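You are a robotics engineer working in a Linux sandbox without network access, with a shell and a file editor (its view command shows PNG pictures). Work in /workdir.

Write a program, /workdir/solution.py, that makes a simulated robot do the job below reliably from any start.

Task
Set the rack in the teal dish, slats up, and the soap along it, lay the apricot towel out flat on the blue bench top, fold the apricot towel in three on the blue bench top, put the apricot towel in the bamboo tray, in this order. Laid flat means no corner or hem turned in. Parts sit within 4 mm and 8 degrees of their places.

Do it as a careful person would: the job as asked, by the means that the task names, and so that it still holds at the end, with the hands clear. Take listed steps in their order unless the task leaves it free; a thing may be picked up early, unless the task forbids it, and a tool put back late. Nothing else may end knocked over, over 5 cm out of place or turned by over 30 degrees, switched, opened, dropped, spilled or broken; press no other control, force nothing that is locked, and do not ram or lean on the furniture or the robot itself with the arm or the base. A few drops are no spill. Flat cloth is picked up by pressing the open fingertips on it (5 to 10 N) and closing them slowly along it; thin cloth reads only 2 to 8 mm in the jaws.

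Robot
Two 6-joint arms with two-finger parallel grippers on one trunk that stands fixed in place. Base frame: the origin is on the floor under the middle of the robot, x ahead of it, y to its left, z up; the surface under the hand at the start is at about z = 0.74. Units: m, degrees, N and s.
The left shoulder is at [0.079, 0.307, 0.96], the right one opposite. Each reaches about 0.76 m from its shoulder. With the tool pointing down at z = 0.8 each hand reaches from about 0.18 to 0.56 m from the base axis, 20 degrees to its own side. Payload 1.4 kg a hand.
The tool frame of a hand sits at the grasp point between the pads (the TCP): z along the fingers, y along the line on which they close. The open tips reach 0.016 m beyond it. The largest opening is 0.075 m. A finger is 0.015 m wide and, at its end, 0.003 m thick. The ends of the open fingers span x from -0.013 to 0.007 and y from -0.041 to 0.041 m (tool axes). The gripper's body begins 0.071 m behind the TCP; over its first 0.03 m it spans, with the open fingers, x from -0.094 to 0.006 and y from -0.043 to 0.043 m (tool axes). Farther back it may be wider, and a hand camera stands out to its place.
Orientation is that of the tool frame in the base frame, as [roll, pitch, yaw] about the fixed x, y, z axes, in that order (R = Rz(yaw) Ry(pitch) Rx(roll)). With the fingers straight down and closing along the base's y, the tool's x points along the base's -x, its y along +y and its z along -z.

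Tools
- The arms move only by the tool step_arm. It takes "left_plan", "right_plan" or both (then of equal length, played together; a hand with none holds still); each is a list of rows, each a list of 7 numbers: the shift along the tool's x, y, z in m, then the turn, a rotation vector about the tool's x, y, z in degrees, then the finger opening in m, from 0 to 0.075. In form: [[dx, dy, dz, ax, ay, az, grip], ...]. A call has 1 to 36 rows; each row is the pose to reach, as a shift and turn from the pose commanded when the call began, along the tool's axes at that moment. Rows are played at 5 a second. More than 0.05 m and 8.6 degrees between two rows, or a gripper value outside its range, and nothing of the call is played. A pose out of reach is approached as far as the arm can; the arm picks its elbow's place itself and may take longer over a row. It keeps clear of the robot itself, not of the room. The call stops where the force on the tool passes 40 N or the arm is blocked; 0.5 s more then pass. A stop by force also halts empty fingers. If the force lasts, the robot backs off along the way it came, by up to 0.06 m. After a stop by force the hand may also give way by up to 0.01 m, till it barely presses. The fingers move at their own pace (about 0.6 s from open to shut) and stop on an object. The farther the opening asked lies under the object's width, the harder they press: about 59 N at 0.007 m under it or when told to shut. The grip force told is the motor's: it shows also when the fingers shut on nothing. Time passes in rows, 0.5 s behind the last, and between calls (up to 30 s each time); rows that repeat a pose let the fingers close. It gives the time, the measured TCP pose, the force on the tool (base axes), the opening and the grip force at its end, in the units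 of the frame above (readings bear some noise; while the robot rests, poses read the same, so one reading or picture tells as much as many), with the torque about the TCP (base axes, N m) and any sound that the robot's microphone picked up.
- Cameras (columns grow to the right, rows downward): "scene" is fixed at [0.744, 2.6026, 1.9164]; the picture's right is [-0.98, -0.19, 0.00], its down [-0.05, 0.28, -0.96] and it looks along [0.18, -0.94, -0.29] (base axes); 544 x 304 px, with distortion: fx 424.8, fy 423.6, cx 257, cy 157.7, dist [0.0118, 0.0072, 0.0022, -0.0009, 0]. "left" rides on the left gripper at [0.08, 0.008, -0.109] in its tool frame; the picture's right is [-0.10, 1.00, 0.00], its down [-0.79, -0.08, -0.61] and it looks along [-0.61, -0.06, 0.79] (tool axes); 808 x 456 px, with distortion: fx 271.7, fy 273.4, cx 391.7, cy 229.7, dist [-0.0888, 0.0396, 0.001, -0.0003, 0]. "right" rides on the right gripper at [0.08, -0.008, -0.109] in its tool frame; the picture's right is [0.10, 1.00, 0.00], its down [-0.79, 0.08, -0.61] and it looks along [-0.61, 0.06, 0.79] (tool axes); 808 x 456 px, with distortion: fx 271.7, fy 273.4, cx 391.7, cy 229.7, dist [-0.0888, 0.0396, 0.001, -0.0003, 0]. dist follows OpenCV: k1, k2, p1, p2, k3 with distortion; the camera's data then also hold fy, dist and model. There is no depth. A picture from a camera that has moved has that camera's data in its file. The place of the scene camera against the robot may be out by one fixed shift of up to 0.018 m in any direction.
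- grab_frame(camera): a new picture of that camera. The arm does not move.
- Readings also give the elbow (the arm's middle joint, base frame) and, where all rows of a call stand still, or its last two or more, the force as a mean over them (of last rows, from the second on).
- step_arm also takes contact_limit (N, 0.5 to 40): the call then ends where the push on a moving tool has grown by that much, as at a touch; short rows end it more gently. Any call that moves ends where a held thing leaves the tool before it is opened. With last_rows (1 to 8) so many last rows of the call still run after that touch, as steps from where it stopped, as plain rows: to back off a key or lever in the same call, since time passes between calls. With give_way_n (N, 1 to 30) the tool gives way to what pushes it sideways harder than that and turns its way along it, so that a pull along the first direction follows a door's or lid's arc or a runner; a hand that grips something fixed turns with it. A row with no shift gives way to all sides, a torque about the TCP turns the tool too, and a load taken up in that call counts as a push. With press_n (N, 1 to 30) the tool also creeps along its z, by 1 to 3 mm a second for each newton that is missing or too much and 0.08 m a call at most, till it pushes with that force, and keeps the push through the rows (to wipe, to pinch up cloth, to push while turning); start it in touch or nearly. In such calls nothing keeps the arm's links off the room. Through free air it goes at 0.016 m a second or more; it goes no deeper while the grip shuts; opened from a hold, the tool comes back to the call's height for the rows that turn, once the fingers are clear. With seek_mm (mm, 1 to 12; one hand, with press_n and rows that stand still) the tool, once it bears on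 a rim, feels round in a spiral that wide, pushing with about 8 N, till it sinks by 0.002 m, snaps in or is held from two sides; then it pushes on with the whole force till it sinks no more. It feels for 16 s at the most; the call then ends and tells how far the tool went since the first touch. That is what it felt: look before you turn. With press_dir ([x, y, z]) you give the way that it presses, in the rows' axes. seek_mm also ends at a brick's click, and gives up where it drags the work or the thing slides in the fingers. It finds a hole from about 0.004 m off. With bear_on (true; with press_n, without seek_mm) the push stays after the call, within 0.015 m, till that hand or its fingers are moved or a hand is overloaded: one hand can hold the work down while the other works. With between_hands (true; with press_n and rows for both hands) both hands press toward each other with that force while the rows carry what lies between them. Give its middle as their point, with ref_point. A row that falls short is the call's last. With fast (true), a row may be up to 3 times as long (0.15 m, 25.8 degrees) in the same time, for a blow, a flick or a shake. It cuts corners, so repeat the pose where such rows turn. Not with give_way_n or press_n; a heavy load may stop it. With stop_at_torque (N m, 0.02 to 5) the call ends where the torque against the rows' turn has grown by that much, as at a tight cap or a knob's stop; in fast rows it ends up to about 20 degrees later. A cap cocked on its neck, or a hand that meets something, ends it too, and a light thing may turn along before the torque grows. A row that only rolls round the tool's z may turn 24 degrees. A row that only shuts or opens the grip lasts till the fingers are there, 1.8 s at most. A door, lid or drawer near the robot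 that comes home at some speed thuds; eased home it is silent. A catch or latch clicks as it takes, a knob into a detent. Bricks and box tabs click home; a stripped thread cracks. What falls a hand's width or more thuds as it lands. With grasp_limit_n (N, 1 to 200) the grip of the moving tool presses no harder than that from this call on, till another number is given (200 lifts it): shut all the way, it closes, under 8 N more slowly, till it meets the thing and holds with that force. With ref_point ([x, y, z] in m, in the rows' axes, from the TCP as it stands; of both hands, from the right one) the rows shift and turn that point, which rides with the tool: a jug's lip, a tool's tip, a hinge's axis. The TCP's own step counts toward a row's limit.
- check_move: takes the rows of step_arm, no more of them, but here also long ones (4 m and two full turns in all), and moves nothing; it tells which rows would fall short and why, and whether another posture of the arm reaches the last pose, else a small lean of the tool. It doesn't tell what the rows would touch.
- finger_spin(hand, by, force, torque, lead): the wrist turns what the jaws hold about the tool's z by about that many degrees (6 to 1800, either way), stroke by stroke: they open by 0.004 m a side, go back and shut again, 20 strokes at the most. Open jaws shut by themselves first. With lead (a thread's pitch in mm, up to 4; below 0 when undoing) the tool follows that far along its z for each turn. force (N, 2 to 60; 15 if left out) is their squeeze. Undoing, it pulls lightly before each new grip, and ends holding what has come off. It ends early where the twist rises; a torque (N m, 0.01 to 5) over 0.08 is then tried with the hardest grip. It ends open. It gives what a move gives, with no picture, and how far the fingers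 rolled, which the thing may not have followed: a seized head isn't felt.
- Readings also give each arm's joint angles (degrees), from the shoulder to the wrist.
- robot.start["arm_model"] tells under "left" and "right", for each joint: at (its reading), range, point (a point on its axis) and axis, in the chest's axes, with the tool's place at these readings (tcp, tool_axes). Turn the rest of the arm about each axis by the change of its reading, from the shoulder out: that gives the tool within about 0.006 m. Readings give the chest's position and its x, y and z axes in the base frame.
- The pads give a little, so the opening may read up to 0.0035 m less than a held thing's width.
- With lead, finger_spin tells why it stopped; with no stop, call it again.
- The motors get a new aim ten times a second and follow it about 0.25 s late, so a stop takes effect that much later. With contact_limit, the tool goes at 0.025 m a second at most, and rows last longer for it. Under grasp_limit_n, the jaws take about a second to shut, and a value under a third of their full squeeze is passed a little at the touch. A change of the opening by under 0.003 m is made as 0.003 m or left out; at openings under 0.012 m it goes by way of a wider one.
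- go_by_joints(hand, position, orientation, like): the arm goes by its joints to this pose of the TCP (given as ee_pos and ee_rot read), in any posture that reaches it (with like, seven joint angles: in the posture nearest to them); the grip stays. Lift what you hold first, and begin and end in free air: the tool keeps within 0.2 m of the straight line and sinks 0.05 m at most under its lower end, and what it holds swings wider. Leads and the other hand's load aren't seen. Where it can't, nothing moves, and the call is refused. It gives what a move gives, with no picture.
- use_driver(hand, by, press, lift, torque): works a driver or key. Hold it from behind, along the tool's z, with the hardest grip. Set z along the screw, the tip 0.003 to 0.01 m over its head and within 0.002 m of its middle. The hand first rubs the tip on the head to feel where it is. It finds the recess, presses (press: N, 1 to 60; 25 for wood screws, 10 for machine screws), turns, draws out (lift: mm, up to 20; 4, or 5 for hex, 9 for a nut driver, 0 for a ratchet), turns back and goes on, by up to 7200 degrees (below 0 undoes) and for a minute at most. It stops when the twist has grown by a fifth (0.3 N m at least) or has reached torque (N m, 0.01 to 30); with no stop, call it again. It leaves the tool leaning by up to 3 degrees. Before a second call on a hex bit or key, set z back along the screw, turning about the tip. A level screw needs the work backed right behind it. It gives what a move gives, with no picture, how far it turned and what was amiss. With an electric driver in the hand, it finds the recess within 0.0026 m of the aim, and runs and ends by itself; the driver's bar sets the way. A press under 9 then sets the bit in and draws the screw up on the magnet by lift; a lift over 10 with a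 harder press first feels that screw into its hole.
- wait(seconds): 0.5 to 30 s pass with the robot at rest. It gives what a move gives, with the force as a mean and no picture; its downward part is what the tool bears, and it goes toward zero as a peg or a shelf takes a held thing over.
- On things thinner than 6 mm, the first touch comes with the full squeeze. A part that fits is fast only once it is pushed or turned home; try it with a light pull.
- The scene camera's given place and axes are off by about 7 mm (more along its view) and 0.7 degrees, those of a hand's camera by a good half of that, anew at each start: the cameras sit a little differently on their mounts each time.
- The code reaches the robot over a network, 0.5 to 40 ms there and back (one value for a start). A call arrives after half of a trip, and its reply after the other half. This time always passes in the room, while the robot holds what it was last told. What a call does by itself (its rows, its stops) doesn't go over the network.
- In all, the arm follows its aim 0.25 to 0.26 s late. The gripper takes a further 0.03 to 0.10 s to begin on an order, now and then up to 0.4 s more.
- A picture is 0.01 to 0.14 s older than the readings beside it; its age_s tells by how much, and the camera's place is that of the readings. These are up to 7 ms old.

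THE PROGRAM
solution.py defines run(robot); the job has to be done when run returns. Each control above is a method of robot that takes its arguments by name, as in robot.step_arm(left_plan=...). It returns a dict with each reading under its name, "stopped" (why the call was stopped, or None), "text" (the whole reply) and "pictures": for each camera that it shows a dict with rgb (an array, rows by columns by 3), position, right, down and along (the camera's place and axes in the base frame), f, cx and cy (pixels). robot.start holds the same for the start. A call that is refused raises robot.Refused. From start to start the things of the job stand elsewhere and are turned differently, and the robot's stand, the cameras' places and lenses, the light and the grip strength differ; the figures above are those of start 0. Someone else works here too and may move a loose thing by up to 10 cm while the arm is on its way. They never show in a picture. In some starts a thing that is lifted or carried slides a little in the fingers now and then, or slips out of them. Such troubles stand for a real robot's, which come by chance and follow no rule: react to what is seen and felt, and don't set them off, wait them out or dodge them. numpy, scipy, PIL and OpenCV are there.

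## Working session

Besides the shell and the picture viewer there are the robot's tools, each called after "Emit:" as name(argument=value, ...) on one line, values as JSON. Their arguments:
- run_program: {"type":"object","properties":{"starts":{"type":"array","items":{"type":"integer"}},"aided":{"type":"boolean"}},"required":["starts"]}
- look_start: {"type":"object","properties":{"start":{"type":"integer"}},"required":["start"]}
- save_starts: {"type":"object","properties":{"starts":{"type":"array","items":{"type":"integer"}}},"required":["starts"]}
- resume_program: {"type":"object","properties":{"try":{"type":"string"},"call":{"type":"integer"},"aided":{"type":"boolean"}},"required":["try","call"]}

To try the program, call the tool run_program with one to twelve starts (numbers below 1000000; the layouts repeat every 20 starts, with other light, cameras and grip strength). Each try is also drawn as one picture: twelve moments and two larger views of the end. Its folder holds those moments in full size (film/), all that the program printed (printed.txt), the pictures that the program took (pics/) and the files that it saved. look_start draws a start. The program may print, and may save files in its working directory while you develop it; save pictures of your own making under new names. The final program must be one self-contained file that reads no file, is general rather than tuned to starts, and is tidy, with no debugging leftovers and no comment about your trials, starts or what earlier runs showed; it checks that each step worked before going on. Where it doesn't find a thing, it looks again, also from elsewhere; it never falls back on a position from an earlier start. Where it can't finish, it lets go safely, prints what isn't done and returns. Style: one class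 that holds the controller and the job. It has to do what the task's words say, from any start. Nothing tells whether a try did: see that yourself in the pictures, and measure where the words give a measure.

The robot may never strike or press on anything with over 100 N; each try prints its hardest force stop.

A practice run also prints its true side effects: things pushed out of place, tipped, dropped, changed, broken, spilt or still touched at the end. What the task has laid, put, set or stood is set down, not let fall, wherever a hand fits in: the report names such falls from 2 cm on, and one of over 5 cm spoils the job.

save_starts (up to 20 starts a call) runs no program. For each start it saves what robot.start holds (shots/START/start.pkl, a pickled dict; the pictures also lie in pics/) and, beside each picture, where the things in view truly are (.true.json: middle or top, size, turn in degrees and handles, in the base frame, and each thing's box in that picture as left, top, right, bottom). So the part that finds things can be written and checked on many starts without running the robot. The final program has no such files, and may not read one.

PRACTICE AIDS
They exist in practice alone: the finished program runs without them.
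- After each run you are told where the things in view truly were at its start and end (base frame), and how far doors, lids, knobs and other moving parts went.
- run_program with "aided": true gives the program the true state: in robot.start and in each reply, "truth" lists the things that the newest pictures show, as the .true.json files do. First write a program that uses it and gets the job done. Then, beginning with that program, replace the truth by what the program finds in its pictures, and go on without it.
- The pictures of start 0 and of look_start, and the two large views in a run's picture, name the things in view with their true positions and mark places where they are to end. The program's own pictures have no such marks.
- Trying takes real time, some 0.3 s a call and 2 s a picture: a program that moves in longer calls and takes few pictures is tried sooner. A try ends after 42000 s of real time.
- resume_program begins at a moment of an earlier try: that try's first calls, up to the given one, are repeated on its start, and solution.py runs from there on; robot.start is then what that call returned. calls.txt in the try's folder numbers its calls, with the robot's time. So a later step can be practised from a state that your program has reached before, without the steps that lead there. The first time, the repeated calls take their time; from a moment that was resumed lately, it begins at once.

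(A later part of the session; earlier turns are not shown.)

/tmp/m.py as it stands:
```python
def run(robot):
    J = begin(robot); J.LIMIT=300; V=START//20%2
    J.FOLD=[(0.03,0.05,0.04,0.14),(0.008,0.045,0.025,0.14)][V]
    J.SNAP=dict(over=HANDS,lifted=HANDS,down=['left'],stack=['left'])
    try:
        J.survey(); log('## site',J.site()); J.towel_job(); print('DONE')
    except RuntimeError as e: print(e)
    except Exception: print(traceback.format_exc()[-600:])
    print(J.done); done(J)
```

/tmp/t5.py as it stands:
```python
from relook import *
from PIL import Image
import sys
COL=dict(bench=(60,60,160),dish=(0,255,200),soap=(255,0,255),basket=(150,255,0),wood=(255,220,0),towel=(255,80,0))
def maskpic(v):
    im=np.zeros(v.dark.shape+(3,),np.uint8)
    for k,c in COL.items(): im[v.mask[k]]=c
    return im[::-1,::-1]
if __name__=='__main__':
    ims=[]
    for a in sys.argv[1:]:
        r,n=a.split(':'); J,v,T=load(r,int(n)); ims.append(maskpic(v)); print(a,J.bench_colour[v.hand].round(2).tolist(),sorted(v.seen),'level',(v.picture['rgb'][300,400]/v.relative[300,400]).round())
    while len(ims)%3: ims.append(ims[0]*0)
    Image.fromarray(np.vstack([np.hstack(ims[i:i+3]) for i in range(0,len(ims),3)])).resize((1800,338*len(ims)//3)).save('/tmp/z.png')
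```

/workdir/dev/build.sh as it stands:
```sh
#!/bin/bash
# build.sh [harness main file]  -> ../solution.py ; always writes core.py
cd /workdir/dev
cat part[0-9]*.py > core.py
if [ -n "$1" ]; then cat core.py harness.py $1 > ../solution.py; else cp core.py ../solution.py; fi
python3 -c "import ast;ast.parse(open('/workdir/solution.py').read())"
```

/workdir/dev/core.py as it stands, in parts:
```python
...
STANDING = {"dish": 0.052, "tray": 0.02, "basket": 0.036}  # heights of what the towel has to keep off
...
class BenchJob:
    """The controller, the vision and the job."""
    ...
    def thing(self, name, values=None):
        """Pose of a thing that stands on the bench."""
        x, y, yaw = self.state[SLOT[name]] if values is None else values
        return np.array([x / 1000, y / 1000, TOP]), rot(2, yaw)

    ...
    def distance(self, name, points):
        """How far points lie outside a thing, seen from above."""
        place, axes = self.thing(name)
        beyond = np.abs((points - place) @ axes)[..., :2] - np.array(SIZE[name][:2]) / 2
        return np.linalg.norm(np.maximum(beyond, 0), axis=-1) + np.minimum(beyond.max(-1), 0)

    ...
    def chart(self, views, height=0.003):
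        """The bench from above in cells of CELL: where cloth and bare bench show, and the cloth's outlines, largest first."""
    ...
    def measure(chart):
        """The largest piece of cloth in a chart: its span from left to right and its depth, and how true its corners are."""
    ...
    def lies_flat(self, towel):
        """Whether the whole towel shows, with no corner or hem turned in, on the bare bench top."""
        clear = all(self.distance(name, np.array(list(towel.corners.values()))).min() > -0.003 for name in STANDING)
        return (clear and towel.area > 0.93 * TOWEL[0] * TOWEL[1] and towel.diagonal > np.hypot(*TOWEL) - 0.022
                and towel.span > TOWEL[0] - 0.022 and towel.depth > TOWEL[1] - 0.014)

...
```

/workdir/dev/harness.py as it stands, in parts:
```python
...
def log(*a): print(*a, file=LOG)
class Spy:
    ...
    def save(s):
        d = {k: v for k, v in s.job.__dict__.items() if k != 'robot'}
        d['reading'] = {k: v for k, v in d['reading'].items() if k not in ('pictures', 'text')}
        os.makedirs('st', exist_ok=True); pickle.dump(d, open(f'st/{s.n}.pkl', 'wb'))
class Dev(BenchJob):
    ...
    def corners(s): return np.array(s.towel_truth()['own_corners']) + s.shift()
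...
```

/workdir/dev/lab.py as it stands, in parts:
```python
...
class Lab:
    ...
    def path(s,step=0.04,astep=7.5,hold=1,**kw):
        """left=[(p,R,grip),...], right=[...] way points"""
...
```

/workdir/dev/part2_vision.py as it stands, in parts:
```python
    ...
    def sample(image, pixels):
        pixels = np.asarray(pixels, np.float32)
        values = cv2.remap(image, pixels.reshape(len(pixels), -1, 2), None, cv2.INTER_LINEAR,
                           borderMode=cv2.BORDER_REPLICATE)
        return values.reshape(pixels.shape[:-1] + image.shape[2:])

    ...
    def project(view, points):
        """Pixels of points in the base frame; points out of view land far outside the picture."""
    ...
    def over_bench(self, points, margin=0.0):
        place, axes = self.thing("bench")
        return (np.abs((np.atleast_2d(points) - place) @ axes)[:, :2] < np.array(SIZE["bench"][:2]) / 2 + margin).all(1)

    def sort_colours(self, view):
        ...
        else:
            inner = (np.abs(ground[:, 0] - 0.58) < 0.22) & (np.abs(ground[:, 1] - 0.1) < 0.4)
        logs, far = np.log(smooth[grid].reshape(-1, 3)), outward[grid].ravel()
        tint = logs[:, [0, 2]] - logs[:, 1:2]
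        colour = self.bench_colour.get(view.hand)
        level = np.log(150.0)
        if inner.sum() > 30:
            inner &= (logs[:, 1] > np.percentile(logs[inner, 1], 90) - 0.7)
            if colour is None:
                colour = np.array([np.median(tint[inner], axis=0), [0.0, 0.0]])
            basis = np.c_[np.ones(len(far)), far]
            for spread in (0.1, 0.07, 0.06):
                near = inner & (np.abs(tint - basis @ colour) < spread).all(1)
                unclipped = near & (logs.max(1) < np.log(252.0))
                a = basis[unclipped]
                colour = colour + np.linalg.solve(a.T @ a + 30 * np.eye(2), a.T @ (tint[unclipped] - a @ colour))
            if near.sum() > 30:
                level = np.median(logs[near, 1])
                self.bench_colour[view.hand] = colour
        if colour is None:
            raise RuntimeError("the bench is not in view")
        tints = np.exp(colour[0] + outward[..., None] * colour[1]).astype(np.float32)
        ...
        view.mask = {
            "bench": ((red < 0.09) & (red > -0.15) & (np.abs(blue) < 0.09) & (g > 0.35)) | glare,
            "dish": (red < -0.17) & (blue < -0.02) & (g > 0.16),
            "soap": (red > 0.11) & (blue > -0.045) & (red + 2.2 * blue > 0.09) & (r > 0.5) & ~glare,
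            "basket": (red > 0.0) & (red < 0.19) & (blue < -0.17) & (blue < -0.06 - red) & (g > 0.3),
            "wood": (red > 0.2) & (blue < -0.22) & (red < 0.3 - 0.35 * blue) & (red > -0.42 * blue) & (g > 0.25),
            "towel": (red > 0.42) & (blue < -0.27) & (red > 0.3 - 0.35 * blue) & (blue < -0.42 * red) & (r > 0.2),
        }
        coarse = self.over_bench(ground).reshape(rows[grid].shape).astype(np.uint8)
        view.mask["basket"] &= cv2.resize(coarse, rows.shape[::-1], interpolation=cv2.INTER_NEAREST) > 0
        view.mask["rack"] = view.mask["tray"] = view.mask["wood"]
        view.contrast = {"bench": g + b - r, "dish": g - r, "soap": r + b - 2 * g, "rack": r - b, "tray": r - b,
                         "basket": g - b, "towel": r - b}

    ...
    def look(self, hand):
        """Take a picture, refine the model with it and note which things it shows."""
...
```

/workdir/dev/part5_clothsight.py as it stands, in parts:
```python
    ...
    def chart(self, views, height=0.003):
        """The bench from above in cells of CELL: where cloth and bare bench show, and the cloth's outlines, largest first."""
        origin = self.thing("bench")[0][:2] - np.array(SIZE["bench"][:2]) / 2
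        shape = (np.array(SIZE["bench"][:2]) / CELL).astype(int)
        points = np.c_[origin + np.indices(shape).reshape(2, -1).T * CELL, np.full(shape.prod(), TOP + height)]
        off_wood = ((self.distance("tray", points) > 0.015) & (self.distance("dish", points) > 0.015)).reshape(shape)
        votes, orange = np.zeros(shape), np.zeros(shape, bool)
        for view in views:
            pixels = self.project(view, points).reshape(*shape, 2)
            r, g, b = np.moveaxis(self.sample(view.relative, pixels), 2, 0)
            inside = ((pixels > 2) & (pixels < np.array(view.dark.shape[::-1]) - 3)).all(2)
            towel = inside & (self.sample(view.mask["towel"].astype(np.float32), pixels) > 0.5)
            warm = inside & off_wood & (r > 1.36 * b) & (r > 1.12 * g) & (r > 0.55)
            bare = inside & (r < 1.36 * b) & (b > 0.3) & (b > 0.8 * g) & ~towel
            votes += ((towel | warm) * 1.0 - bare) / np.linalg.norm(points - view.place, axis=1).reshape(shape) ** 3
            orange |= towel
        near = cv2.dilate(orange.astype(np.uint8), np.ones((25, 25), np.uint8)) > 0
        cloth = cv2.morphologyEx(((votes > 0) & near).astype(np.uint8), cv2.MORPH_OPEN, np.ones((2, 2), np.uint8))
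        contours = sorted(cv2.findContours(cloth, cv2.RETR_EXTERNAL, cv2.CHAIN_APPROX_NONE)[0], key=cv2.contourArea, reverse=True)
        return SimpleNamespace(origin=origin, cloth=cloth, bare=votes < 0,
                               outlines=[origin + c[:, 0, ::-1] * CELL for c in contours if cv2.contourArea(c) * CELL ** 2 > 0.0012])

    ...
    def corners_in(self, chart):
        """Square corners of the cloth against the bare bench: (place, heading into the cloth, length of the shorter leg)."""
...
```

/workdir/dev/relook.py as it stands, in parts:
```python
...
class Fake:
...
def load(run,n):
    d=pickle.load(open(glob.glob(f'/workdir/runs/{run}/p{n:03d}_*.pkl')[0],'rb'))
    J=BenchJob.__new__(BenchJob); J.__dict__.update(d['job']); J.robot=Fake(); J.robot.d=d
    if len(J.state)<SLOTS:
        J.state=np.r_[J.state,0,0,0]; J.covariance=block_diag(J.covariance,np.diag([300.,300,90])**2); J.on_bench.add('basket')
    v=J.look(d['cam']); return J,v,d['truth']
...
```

View /tmp/z.png

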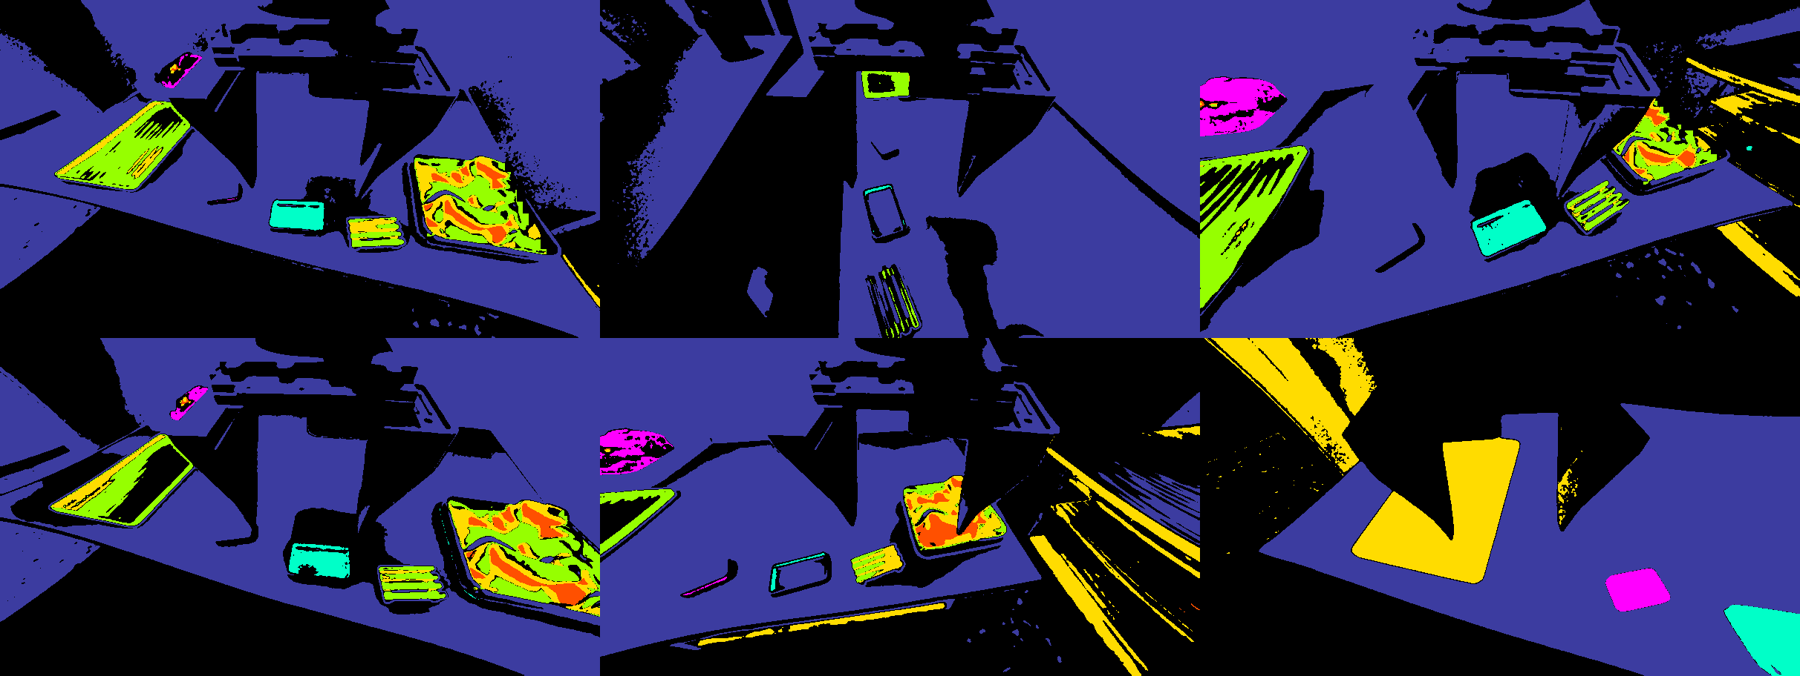

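```bash
cd /workdir/dev; cp part*.py old/; python3 - <<'E'
s=open('part2_vision.py').read()
s=s.replace("""            if colour is None:
                colour = np.array([np.median(tint[inner], axis=0), [0.0, 0.0]])
""","""            clipped = logs.max(1) > np.log(252.0)
            if colour is None:
                colour = np.array([np.median(tint[inner & ~clipped if (inner & ~clipped).sum() > 30 else inner], axis=0), [0.0, 0.0]])
""")
s=s.replace("unclipped = near & (logs.max(1) < np.log(252.0))","unclipped = near & ~clipped")
s=s.replace("""        coarse = self.over_bench(ground)""","""        warm_glare = (smooth[..., 0] > 256) & (blue < -0.2) & (red > 0.12)
        view.mask["basket"] &= ~warm_glare
        view.mask["towel"] |= warm_glare & (blue > -0.36 - 0.2 * red)
        view.mask["wood"] |= warm_glare & ~view.mask["towel"]
        coarse = self.over_bench(ground)""")
open('part2_vision.py','w').write(s)
E
./build.sh m.py; cat > /tmp/t6.py <<'E'
# replay the looks of a run with the current vision code, carrying the state along
from relook import *
import os
sys.path.insert(0,'/tmp')
from t5 import maskpic,Image
def replay(run,upto=999,show=()):
    J=None; ims=[]
    for f in sorted(glob.glob(f'/workdir/runs/{run}/p*_[lr]*t.pkl')):
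        n=int(os.path.basename(f)[1:4])
        if n>upto: break
        d=pickle.load(open(f,'rb'))
        if J is None: J=BenchJob.__new__(BenchJob); J.__dict__.update(d['job']); J.robot=Fake()
        J.reading=d['job']['reading']; J.robot.d=d; v=J.look(d['cam']); print(n,d['cam'][0],sorted(v.seen-{'bench'}),end='; ')
        if n in show: ims.append(maskpic(v)); last=v
        yield J,v,n,d['truth'],ims
if __name__=='__main__':
    for J,v,n,T,ims in replay('020_start88',45,(3,6,9,12,24,42)): pass
    print(J.bench_colour,J.state[30:],[(k,t.get('centre')) for k,t in T.items()])
    Image.fromarray(np.vstack([np.hstack(ims[i:i+3]) for i in range(0,len(ims),3)])).resize((1800,338*len(ims)//3)).save('/tmp/z.png')
E
PYTHONPATH=$PYTHONPATH:. python3 /tmp/t6.py
```

```text
2 l ['tray']; 3 r ['basket', 'dish', 'rack', 'tray']; 5 l ['dish', 'tray']; 6 r ['dish']; 8 l ['dish', 'soap', 'tray']; 9 r ['basket', 'dish', 'rack']; 12 r ['basket', 'dish', 'rack']; 15 l ['dish', 'rack', 'soap', 'tray']; 18 r ['basket', 'dish', 'rack']; 21 l ['soap', 'tray']; 24 r ['basket', 'dish', 'rack']; 27 l ['dish', 'soap', 'tray']; 30 r ['tray']; 33 l ['dish', 'rack', 'tray']; 36 r ['basket', 'dish', 'rack', 'soap']; 39 l ['dish', 'soap', 'tray']; 42 r ['basket']; 45 l ['tray']; {'left': array([[-0.1,  0. ],
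       [-0. ,  0. ]]), 'right': array([[-0.1,  0.1],
       [ 0. , -0. ]])} [ 675.    23.7    0.1  405.1 -126.6  -79.3  527.8  361.6    4.   403.  -268.6  -74.3  417.6   39.6  -65.8  515.2 -445.7    4.4] [('teal soap dish', [0.404, -0.127, 0.748]), ('slatted soap rack', [0.401, -0.27, 0.751]), ('lavender guest soap', [0.417, 0.038, 0.752]), ('apricot towel', [0.505, -0.445, 0.76]), ('guest tray', None), ('bamboo tray', [0.53, 0.359, 0.75]), ('towel basket', [0.507, -0.445, 0.757]), ('blue bench top', None), ('small red t-shirt', [0.876, 0.458, 0.774]), ('dry washing basket', [0.874, 0.458, 0.765])]
```

View /tmp/z.png

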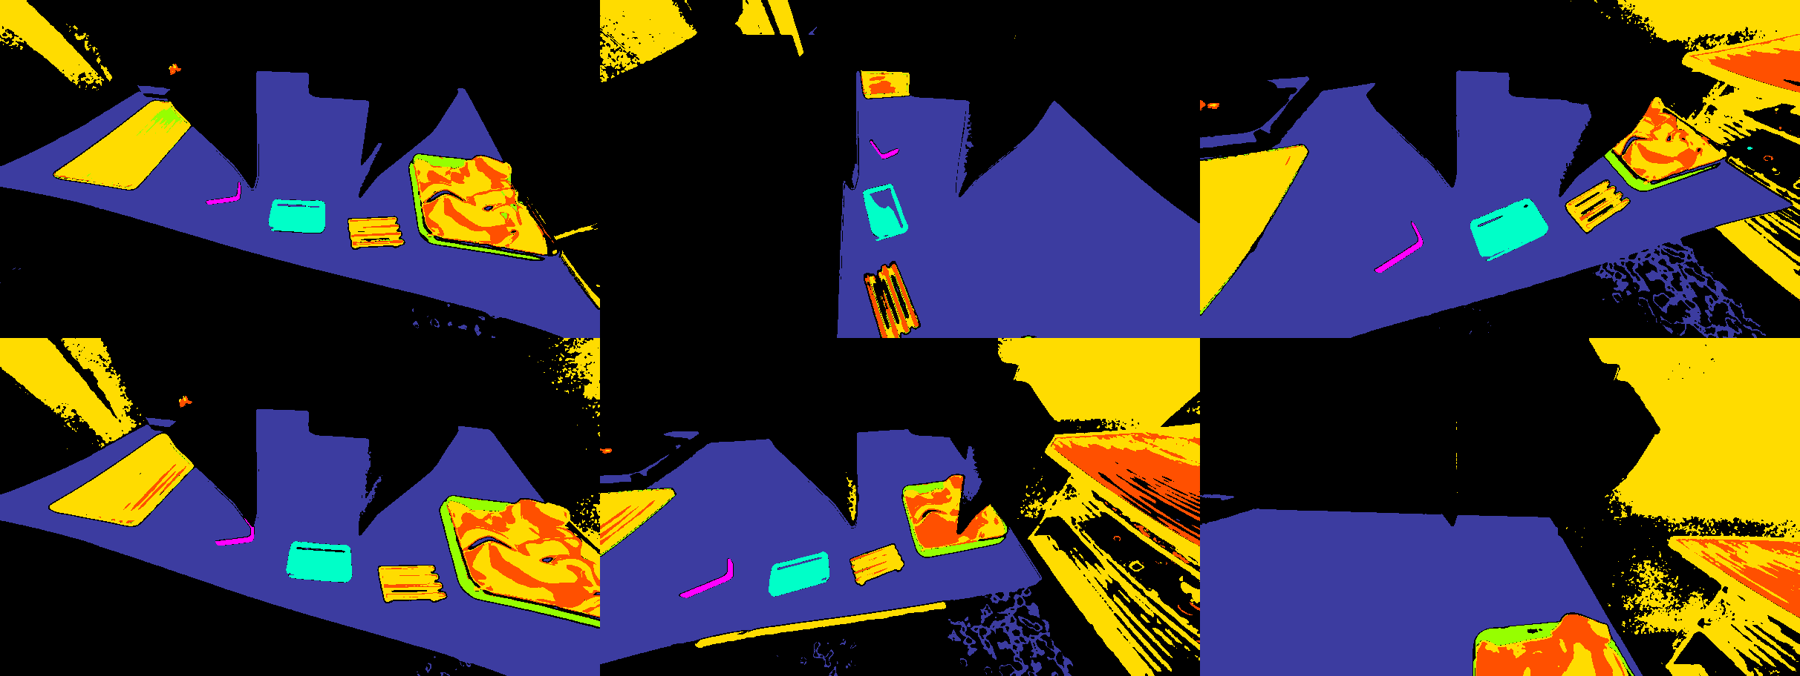

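```bash
cd /workdir/dev; python3 - <<'E'
s=open('part2_vision.py').read()
s=s.replace("""        warm_glare = (smooth[..., 0] > 256) & (blue < -0.2) & (red > 0.12)
        view.mask["basket"] &= ~warm_glare
        view.mask["towel"] |= warm_glare & (blue > -0.36 - 0.2 * red)
        view.mask["wood"] |= warm_glare & ~view.mask["towel"]
""","""        view.mask["wood or towel"] = (smooth[..., 0] > 256) & (blue < -0.2) & (red > 0.12)
        view.mask["basket"] &= ~view.mask["wood or towel"]
        view.mask["wood"] |= view.mask["wood or towel"]
""")
open('part2_vision.py','w').write(s)
E
./build.sh m.py; cat > /tmp/t7.py <<'E'
from relook import *
from PIL import Image
import sys
def chartpic(c):
    im=np.zeros(c.cloth.shape+(3,),np.uint8); im[c.bare]=(70,110,170); im[c.cloth>0]=(255,140,40); return im[::-1,::-1]
if __name__=='__main__':
    ims=[]
    for a in sys.argv[1:]:
        r,ns=a.split(':'); vs=[]
        for n in ns.split(','): J,v,T=load(r,int(n)); vs.append(v)
        c=J.chart(vs); w=J.measure(c); ims.append(chartpic(c))
        print(a,w and ('%.3f %.3f %.4f %.3f'%(w.span,w.depth,w.area,w.diagonal),J.lies_flat(w),[round(float(J.distance(k,np.array(list(w.corners.values()))).min()),3) for k in STANDING]),T['apricot towel']['lies_open'])
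        if '96' in r:
            for v in vs:
                p=J.project(v,np.mean(T['apricot towel']['own_corners'],0)+np.outer(np.arange(-.03,.031,.01),[0,1,0])); print((J.sample(v.relative,p[None])[0]*100).round().astype(int).tolist())
    while len(ims)%3: ims.append(ims[0]*0)
    Image.fromarray(np.vstack([np.hstack(ims[i:i+3]) for i in range(0,len(ims),3)])).save('/tmp/z.png')
E
PYTHONPATH=$PYTHONPATH:. python3 /tmp/t7.py 020_start96:88,89 020_start117:94,95 020_start117:118,119 020_start93:119,120 020_start85:127,128 020_start111:88,89
```

```text
020_start96:88,89 ('0.224 0.274 0.0604 0.335', False, [0.048, 0.315, 0.061]) 1.0
[[144, 91, 53], [144, 90, 52], [144, 90, 51], [141, 93, 58], [144, 125, 112], [144, 125, 111], [144, 124, 106]]
[[160, 90, 52], [160, 90, 51], [158, 90, 53], [167, 129, 104], [163, 134, 112], [165, 134, 112], [155, 98, 66]]
020_start117:94,95 ('0.436 0.270 0.0973 0.504', False, [0.09, 0.081, 0.039]) 1.0
020_start117:118,119 ('0.216 0.262 0.0482 0.308', False, [0.094, 0.313, 0.034]) 0.98
020_start93:119,120 ('0.460 0.273 0.1199 0.506', False, [0.172, 0.129, -0.017]) 1.0
020_start85:127,128 ('0.433 0.275 0.1064 0.467', False, [0.09, 0.098, 0.053]) 0.91
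020_start111:88,89 ('0.441 0.276 0.1203 0.513', np.True_, [0.161, 0.184, 0.041]) 1.0
```

View /tmp/z.png

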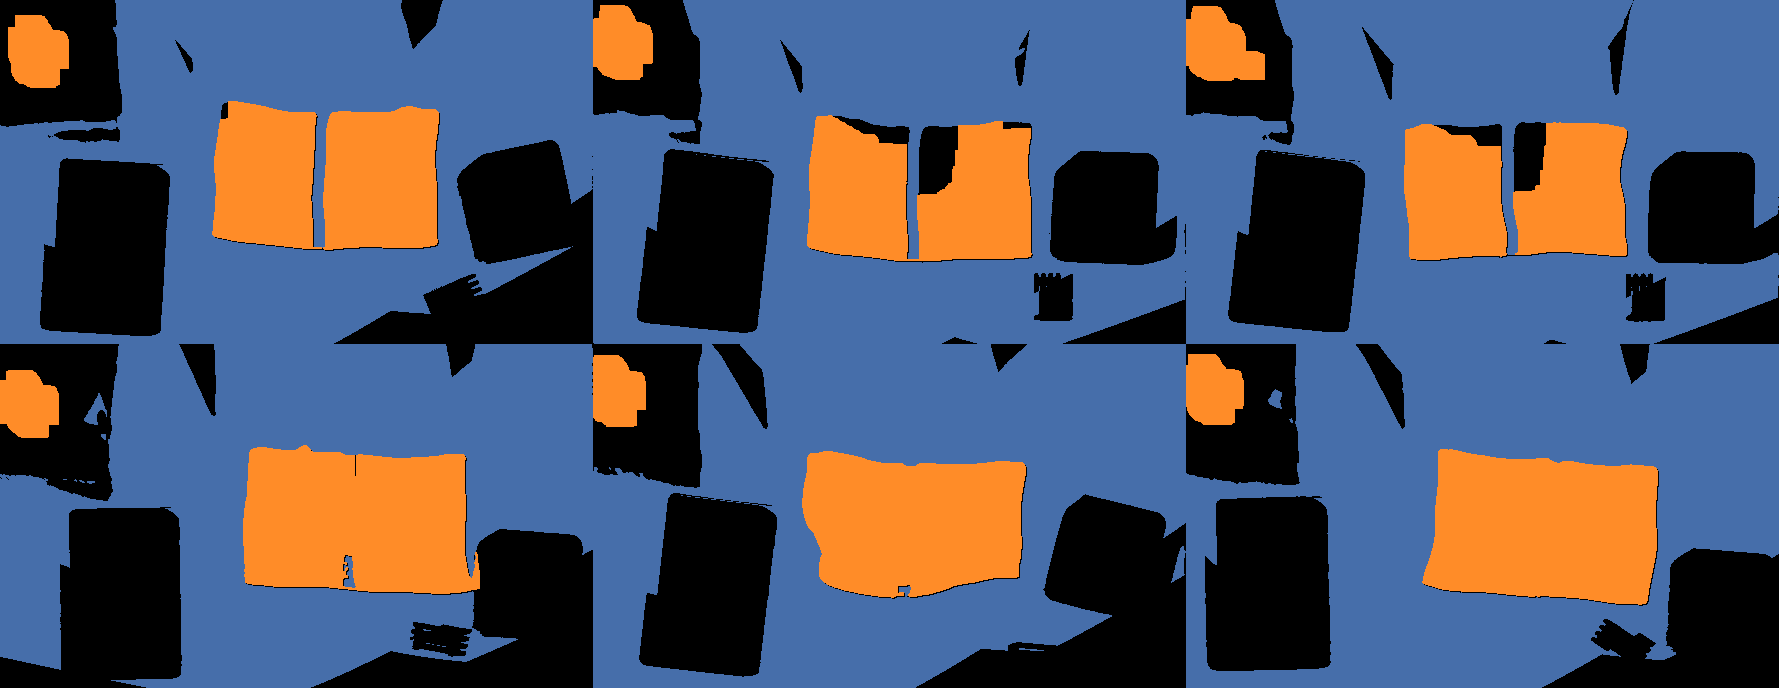

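```bash
cd /workdir/dev; python3 - <<'E'
s=open('part5_clothsight.py').read()
a=s.index("        off_wood = ("); b=s.index("        contours = sorted(")
s=s[:a]+'''        plain = (np.min([self.distance(name, points) for name in STANDING], 0) > 0.015).reshape(shape)
        votes, orange, pale = np.zeros(shape), np.zeros(shape, bool), np.zeros(shape, bool)
        for view in views:
            pixels = self.project(view, points).reshape(*shape, 2)
            r, g, b = np.moveaxis(self.sample(view.relative, pixels), 2, 0)
            inside = ((pixels > 2) & (pixels < np.array(view.dark.shape[::-1]) - 3)).all(2)
            towel, bright = (inside & (self.sample(view.mask[name].astype(np.float32), pixels) > 0.5)
                             for name in ("towel", "wood or towel"))
            warm = inside & plain & (r > 1.36 * b) & (r > 1.08 * g) & (g > 1.08 * b) & (r > 0.55)
            bare = inside & (r < 1.36 * b) & (b > 0.3) & (b > 0.8 * g) & ~towel
            votes += ((towel | warm) * 1.0 - bare) / np.linalg.norm(points - view.place, axis=1).reshape(shape) ** 3
            orange |= towel | (bright & plain)
            pale |= inside & (r > 1.12 * b) & (b > 0.6)
        cloth = cv2.morphologyEx((votes > 0).astype(np.uint8), cv2.MORPH_OPEN, np.ones((2, 2), np.uint8))
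        stripe = pale & (cv2.morphologyEx(cloth, cv2.MORPH_CLOSE, cv2.getStructuringElement(cv2.MORPH_ELLIPSE, (21, 21))) > 0)
        count, labels = cv2.connectedComponents(cloth | stripe)
        share = np.bincount(labels[orange], minlength=count) / np.bincount(labels.ravel())
        cloth = ((share > 0.15)[labels] & (labels > 0)).astype(np.uint8)
'''+s[b:]
s=s.replace("bare=votes < 0,","bare=(votes < 0) & (cloth == 0),")
open('part5_clothsight.py','w').write(s)
E
./build.sh m.py; PYTHONPATH=$PYTHONPATH:. python3 /tmp/t7.py 020_start96:88,89 020_start117:94,95 020_start117:118,119 020_start93:119,120 020_start85:127,128 020_start111:88,89 020_start111:141,143 020_start111:119,120 020_start80:91,92 | grep -v '^\[\['
```

```text
020_start96:88,89 ('0.442 0.282 0.1198 0.512', np.True_, [0.173, 0.09, 0.061]) 1.0
020_start117:94,95 ('0.442 0.280 0.1177 0.507', np.True_, [0.086, 0.081, 0.041]) 1.0
020_start117:118,119 ('0.435 0.267 0.1132 0.500', np.True_, [0.098, 0.105, 0.032]) 0.98
020_start93:119,120 ('0.439 0.274 0.1190 0.506', np.True_, [0.145, 0.129, 0.011]) 1.0
020_start85:127,128 ('0.433 0.276 0.1069 0.467', False, [0.09, 0.098, 0.053]) 0.91
020_start111:88,89 ('0.441 0.277 0.1205 0.513', np.True_, [0.161, 0.184, 0.041]) 1.0
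020_start111:141,143 ('0.246 0.561 0.1147 0.559', False, [0.434, -0.058, 0.721]) 0.36
020_start111:119,120 ('0.174 0.276 0.0431 0.300', False, [0.021, 0.419, 0.134]) 0.37
020_start80:91,92 ('0.408 0.224 0.0748 0.433', False, [0.222, 0.157, 0.153]) 0.59
```

View /tmp/z.png

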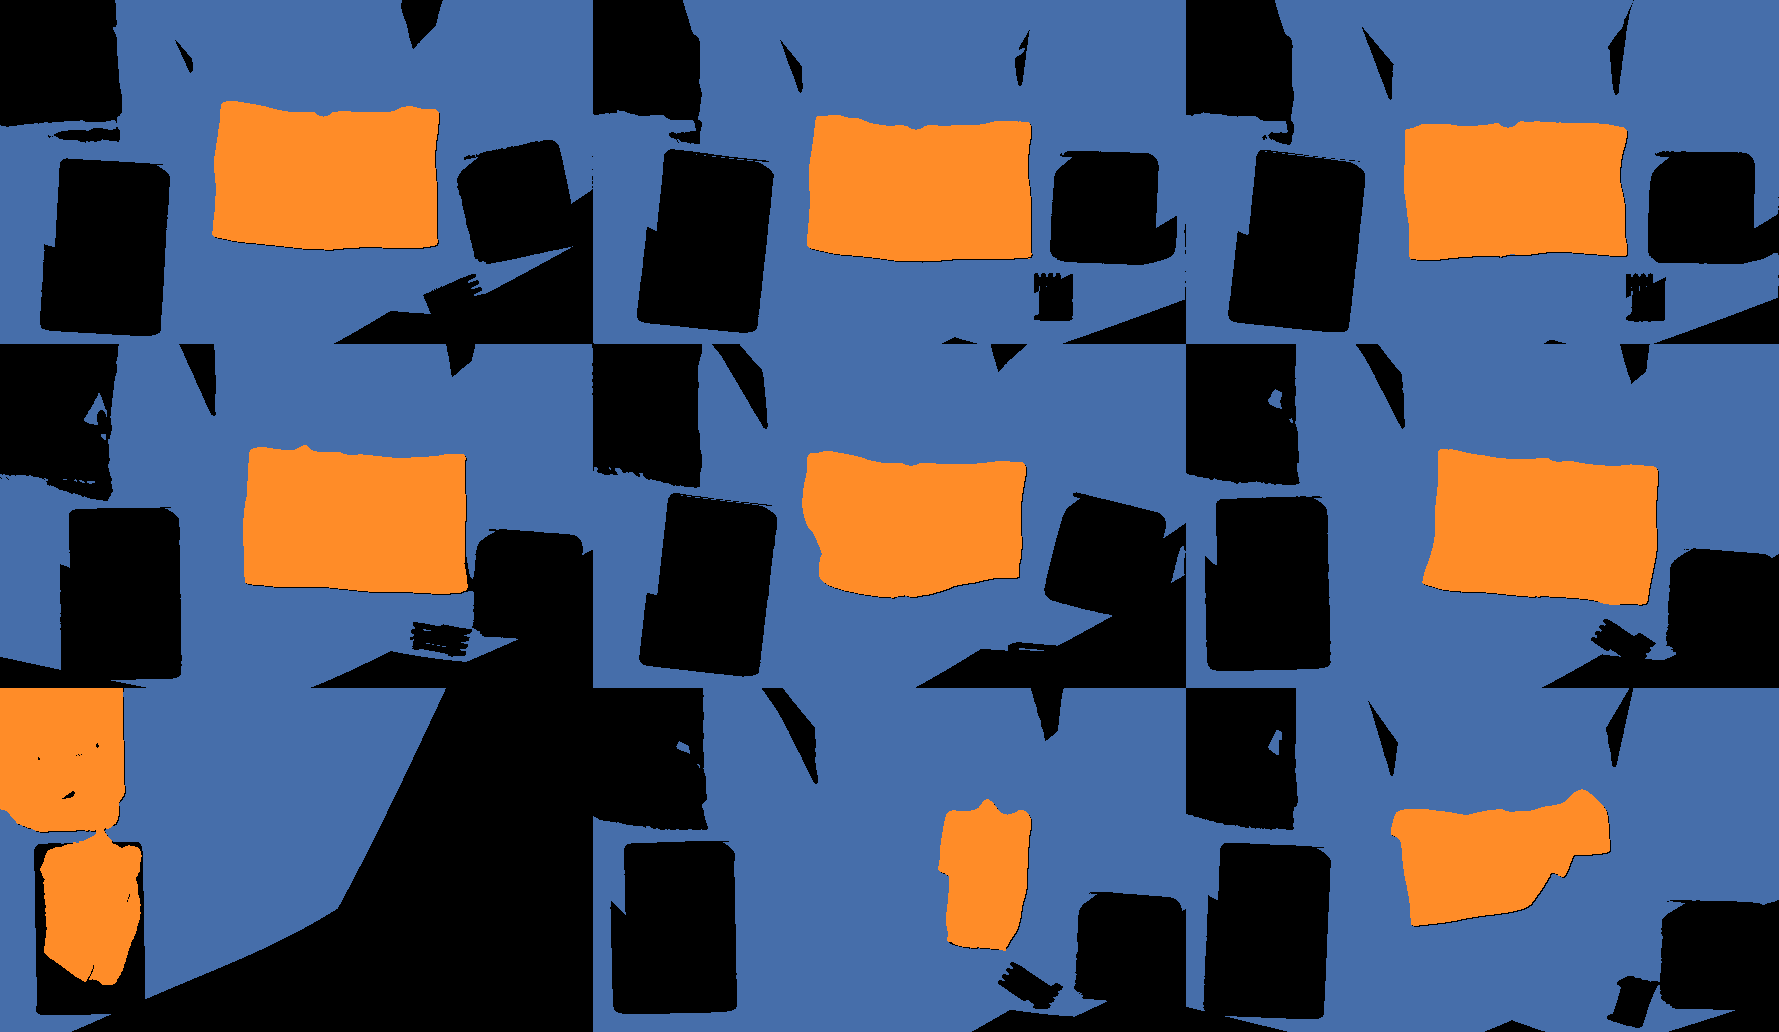

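```bash
cd /workdir/dev; sed -i 's/(r > 1.36 \* b) & (r > 1.08 \* g) & (g > 1.08 \* b)/(r > 1.62 * b) \& (r > 1.08 * g) \& (g > 1.15 * b)/; s/bare = inside & (r < 1.36 \* b)/bare = inside \& (r < 1.62 * b)/' part5_clothsight.py; ./build.sh m.py; PYTHONPATH=$PYTHONPATH:. python3 /tmp/t7.py 020_start96:88,89 020_start117:94,95 020_start117:118,119 020_start93:119,120 020_start85:127,128 020_start111:88,89 020_start111:141,143 020_start111:119,120 020_start80:91,92 | grep -v '^\[\['
cat > /tmp/t8.py <<'E'
# corners found with the new chart in all flap / hover pictures of a run
from relook import *
import re,os
for r in sorted(glob.glob('/workdir/runs/020_*')):
    L=open(r+'/log.txt').read().splitlines(); out=[]
    for i,l in enumerate(L):
        if '## corners' in l or '## again' in l:
            n=int(L[i-1].split()[0]); J,v,T=load(os.path.basename(r),n)
            K=np.array(T['apricot towel']['own_corners'])+np.r_[J.thing('dish')[0][:2]-T['teal soap dish']['centre'][:2],0]
            new=['ABCD'[np.linalg.norm(K-c[0],axis=1).argmin()]+'%d'%(np.linalg.norm(K-c[0],axis=1).min()*1e3) for c in J.corners_in(J.chart([v]))]
            out.append(','.join(re.findall(r"'([A-D]\d+)'",l))+'>'+','.join(new))
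    print(r[-3:],' | '.join(out))
E
PYTHONPATH=$PYTHONPATH:. python3 /tmp/t8.py
```

```text
020_start96:88,89 ('0.438 0.277 0.1169 0.508', np.True_, [0.171, 0.092, 0.063]) 1.0
020_start117:94,95 ('0.438 0.274 0.1144 0.504', np.True_, [0.089, 0.084, 0.041]) 1.0
020_start117:118,119 ('0.431 0.262 0.1100 0.498', np.True_, [0.097, 0.107, 0.034]) 0.98
020_start93:119,120 ('0.435 0.271 0.1164 0.503', np.True_, [0.145, 0.13, 0.011]) 1.0
020_start85:127,128 ('0.429 0.272 0.1045 0.463', False, [0.087, 0.102, 0.057]) 0.91
020_start111:88,89 ('0.439 0.274 0.1181 0.510', np.True_, [0.161, 0.186, 0.041]) 1.0
020_start111:141,143 ('0.190 0.273 0.0471 0.280', False, [0.438, -0.062, 0.695]) 0.36
020_start111:119,120 ('0.172 0.271 0.0418 0.297', False, [0.02, 0.421, 0.136]) 0.37
020_start80:91,92 ('0.404 0.220 0.0724 0.430', False, [0.224, 0.157, 0.154]) 0.59
102 B7>C7,B5 | D7,C6>C6,D5,D75 | C6>A6,C6 | C54,B82,B7>B81,B6 | B9>B7 | D5,C71>C70,D6 | D6>D6
103 C4>C4 | C4>C4 | A6>C60,A4 | A7>A7 | D6,C62>D6,C61 | D6>D6 | D6>D6 | D8,C75,D211>D8,C71 | D8>D8 | D8>D8
106 D103,D62,C3>C3,D103,D60 | C3>C3 | C3>D91,D53,A7,C3 | B7>B11 | C7>C7 | C7>C7
111 A6,B4,D3>D4,A4,B4 | B5>A8,B3,D3 | >C99,C134 | >
115 D11>D8
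117 D3,B5>B6,D3 | D3>B5,D4 | C6>A7,C7 | C7>C7 | D4,B3>B6,A6,A218 | B3>B6 | B3>B4,A6 | B3>B4,A6,A220 | B3>B5 | A4,C7>A5,D75,C8 | C8>C9,A3
t80 D82,C14,A3>D82,C12,A3 | A3>A4 | A3>A4 | D6,B3>D5,B3 | B3>B4,D6 | C4,D6,A51>C5,D7 | D9>D9,D193 | D3,C13,A3,B5>D4,C9,B5 | B4>B3,D6 | D3,C13,A10>C9,A5,D3 | D4>D4 | D3,C14,A3>D6,C10,A3,B5 | D5,C15,A11,B7>D5,C12,A5,B8 | D5>D6,B36,B8
t81 >C15,A3 | >C15,A3 | A4>A4 | A4>A6 | B3>B3 | B3>B4 | C3,D3>C3,D3,A49 | D7>C6,D7 | D6,A3,B4>D4,A3 | B3>B4 | D4,C22,A11>D4,C20,A4 | D4>D5
t85 B9,D4>B11,C67,D3 | D5>D5 | B37,A14,C165>A11 | A12>A10
t88 
t93 B5,A94,D4>B5,A97,D3 | > | >D3 | A3,D4,B7>B7,A3,D3 | B7>D3,B7 | D7>C7,D4 | D4>D5 | B17,A4>A6,B20 | A3,B3>A7,B5,C7 | >B214,C10 | >B204
t96 B6,C99,D4>C97,C9,D3,B8 | D6>B7,C11,D5 | B9,A13>B8,D10 | B7,D193,C11>B9,A11,C8 | B7>B10,D14 | B5>B9 | A6,C6>A7,D3,C7 | C7>A12,D222,C7
```

```bash
cd /workdir/dev; for s in 96 117 80 81 102; do grep -B1 -E '## (curtain|laid)' ../runs/020_start$s/log.txt | grep -v '^--' | tail -4 | sed 's/play_rows<//; s/\], \[/|/g; s/, /,/g; s/0\./\./g; s/sweep<[a-z_<]*//' | cut -c1-150; done; python3 - <<'E'
import pickle
d=pickle.load(open('/workdir/runs/020_start111/p120_right.pkl','rb')); print(d['truth']['apricot towel'])
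E
```

```text
136 252.0  15 L[.643 .294 .336] w.0052 F[5.4,-2.4,3.0] R[ .648 -.091  .334] w.0048 F[5.2,2.6,2.1] 
  ## curtain 136 LC27 RB35 [[664,-118,111|618,-106,324|622,304,322|679,300,112]] .21
138 26.6  24 L[.543 .295 .004] w.0052 F[-6.8,-1.2,2.5] R[ .547 -.089  .009] w.0048 F[-7.0,-.8,1.8] 
  ## laid 138 LC25 RB33 [[768,-129,5|521,-105,22|521,306,11|777,320,3]] .95
112 21.2  16 L[.569 .23  .338] w.0042 F[-5.8,-.2,-4.8] R[ .566 -.151  .338] w.0044 F[4.2,3.2,2.4] 
  ## curtain 112 LC34 RB40 [[596,-175,144|578,-153,299|544,255,339|593,251,141]] .21
114 219.1  25 L[.479 .238 .01 ] w.0042 F[-1.9,-3.1,1.2] R[ .481 -.15   .015] w.0046 F[-.7,3.3,.6] 
  ## laid 114 LC31 RB26 [[704,-180,5|482,-174,3|461,262,21|700,268,4]] .91
133 267.4  16 L[.594 .229 .338] w.0046 F[2.9,-.8,1.5] R[ .591 -.17   .338] w.0042 F[5.4,2.4,3.4] 
  ## curtain 133 LB22 RD31 [[696,149,161|575,238,328|635,-139,171|566,-182,325]] .3
135 276.2  25 L[.498 .229 .014] w.0044 F[.6,.2,1.2] R[ .489 -.175  .005] w.0042 F[-2.2,-1.0,3.2] 
  ## laid 135 LB22 RD30 [[719,143,3|480,242,19|694,-118,7|464,-192,13]] .57
144 259.8  16 L[.548 .244 .209] w.0051 F[-5.5,1.3,-2.9] R[ .617 -.106  .165] w.0038 F[-2.0,.4,-.3] 
  ## curtain 144 LB30 RD20 [[653,245,4|520,258,213|511,-70,3|597,-113,164]] .31
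146 268.9  25 L[.473 .28  .012] w.0032 F[-.4,1.1,1.9] R[ .475 -.113  .018] w.0036 F[.2,-.7,1.1] 
  ## laid 146 LB33 RD19 [[684,203,3|450,301,25|686,-44,11|459,-120,27]] .59
126 231.1  16 L[.574 .223 .331] w.0045 F[1.8,-.2,.3] R[ .571 -.171  .334] w.0039 F[6.2,1.5,3.5] 
  ## curtain 126 LB27 RD34 [[535,166,117|550,236,330|578,-114,119|567,-204,323]] .22
128 235.5  25 L[.748 .23  .301] w.0042 F[2.6,-.7,.3] R[ .75  -.169  .302] w.0000 F[-.4,.7,.0] stopped in row 3 (right hand): the held thing left the t
  ## laid 128 LB25 [[746,268,91|728,239,287|737,234,3|720,81,3]] .2
{'name': 'apricot towel', 'centre': [0.63, 0.025, 0.753], 'corners': [[0.497, -0.023, 0.761], [0.746, -0.069, 0.751], [0.759, 0.099, 0.749], [0.507, 0.098, 0.751]], 'top_z': 0.796, 'own_corners': [[0.621, 0.078, 0.759], [0.637, 0.123, 0.765], [0.746, -0.001, 0.779], [0.583, -0.053, 0.751]], 'lies_open': 0.37}
```

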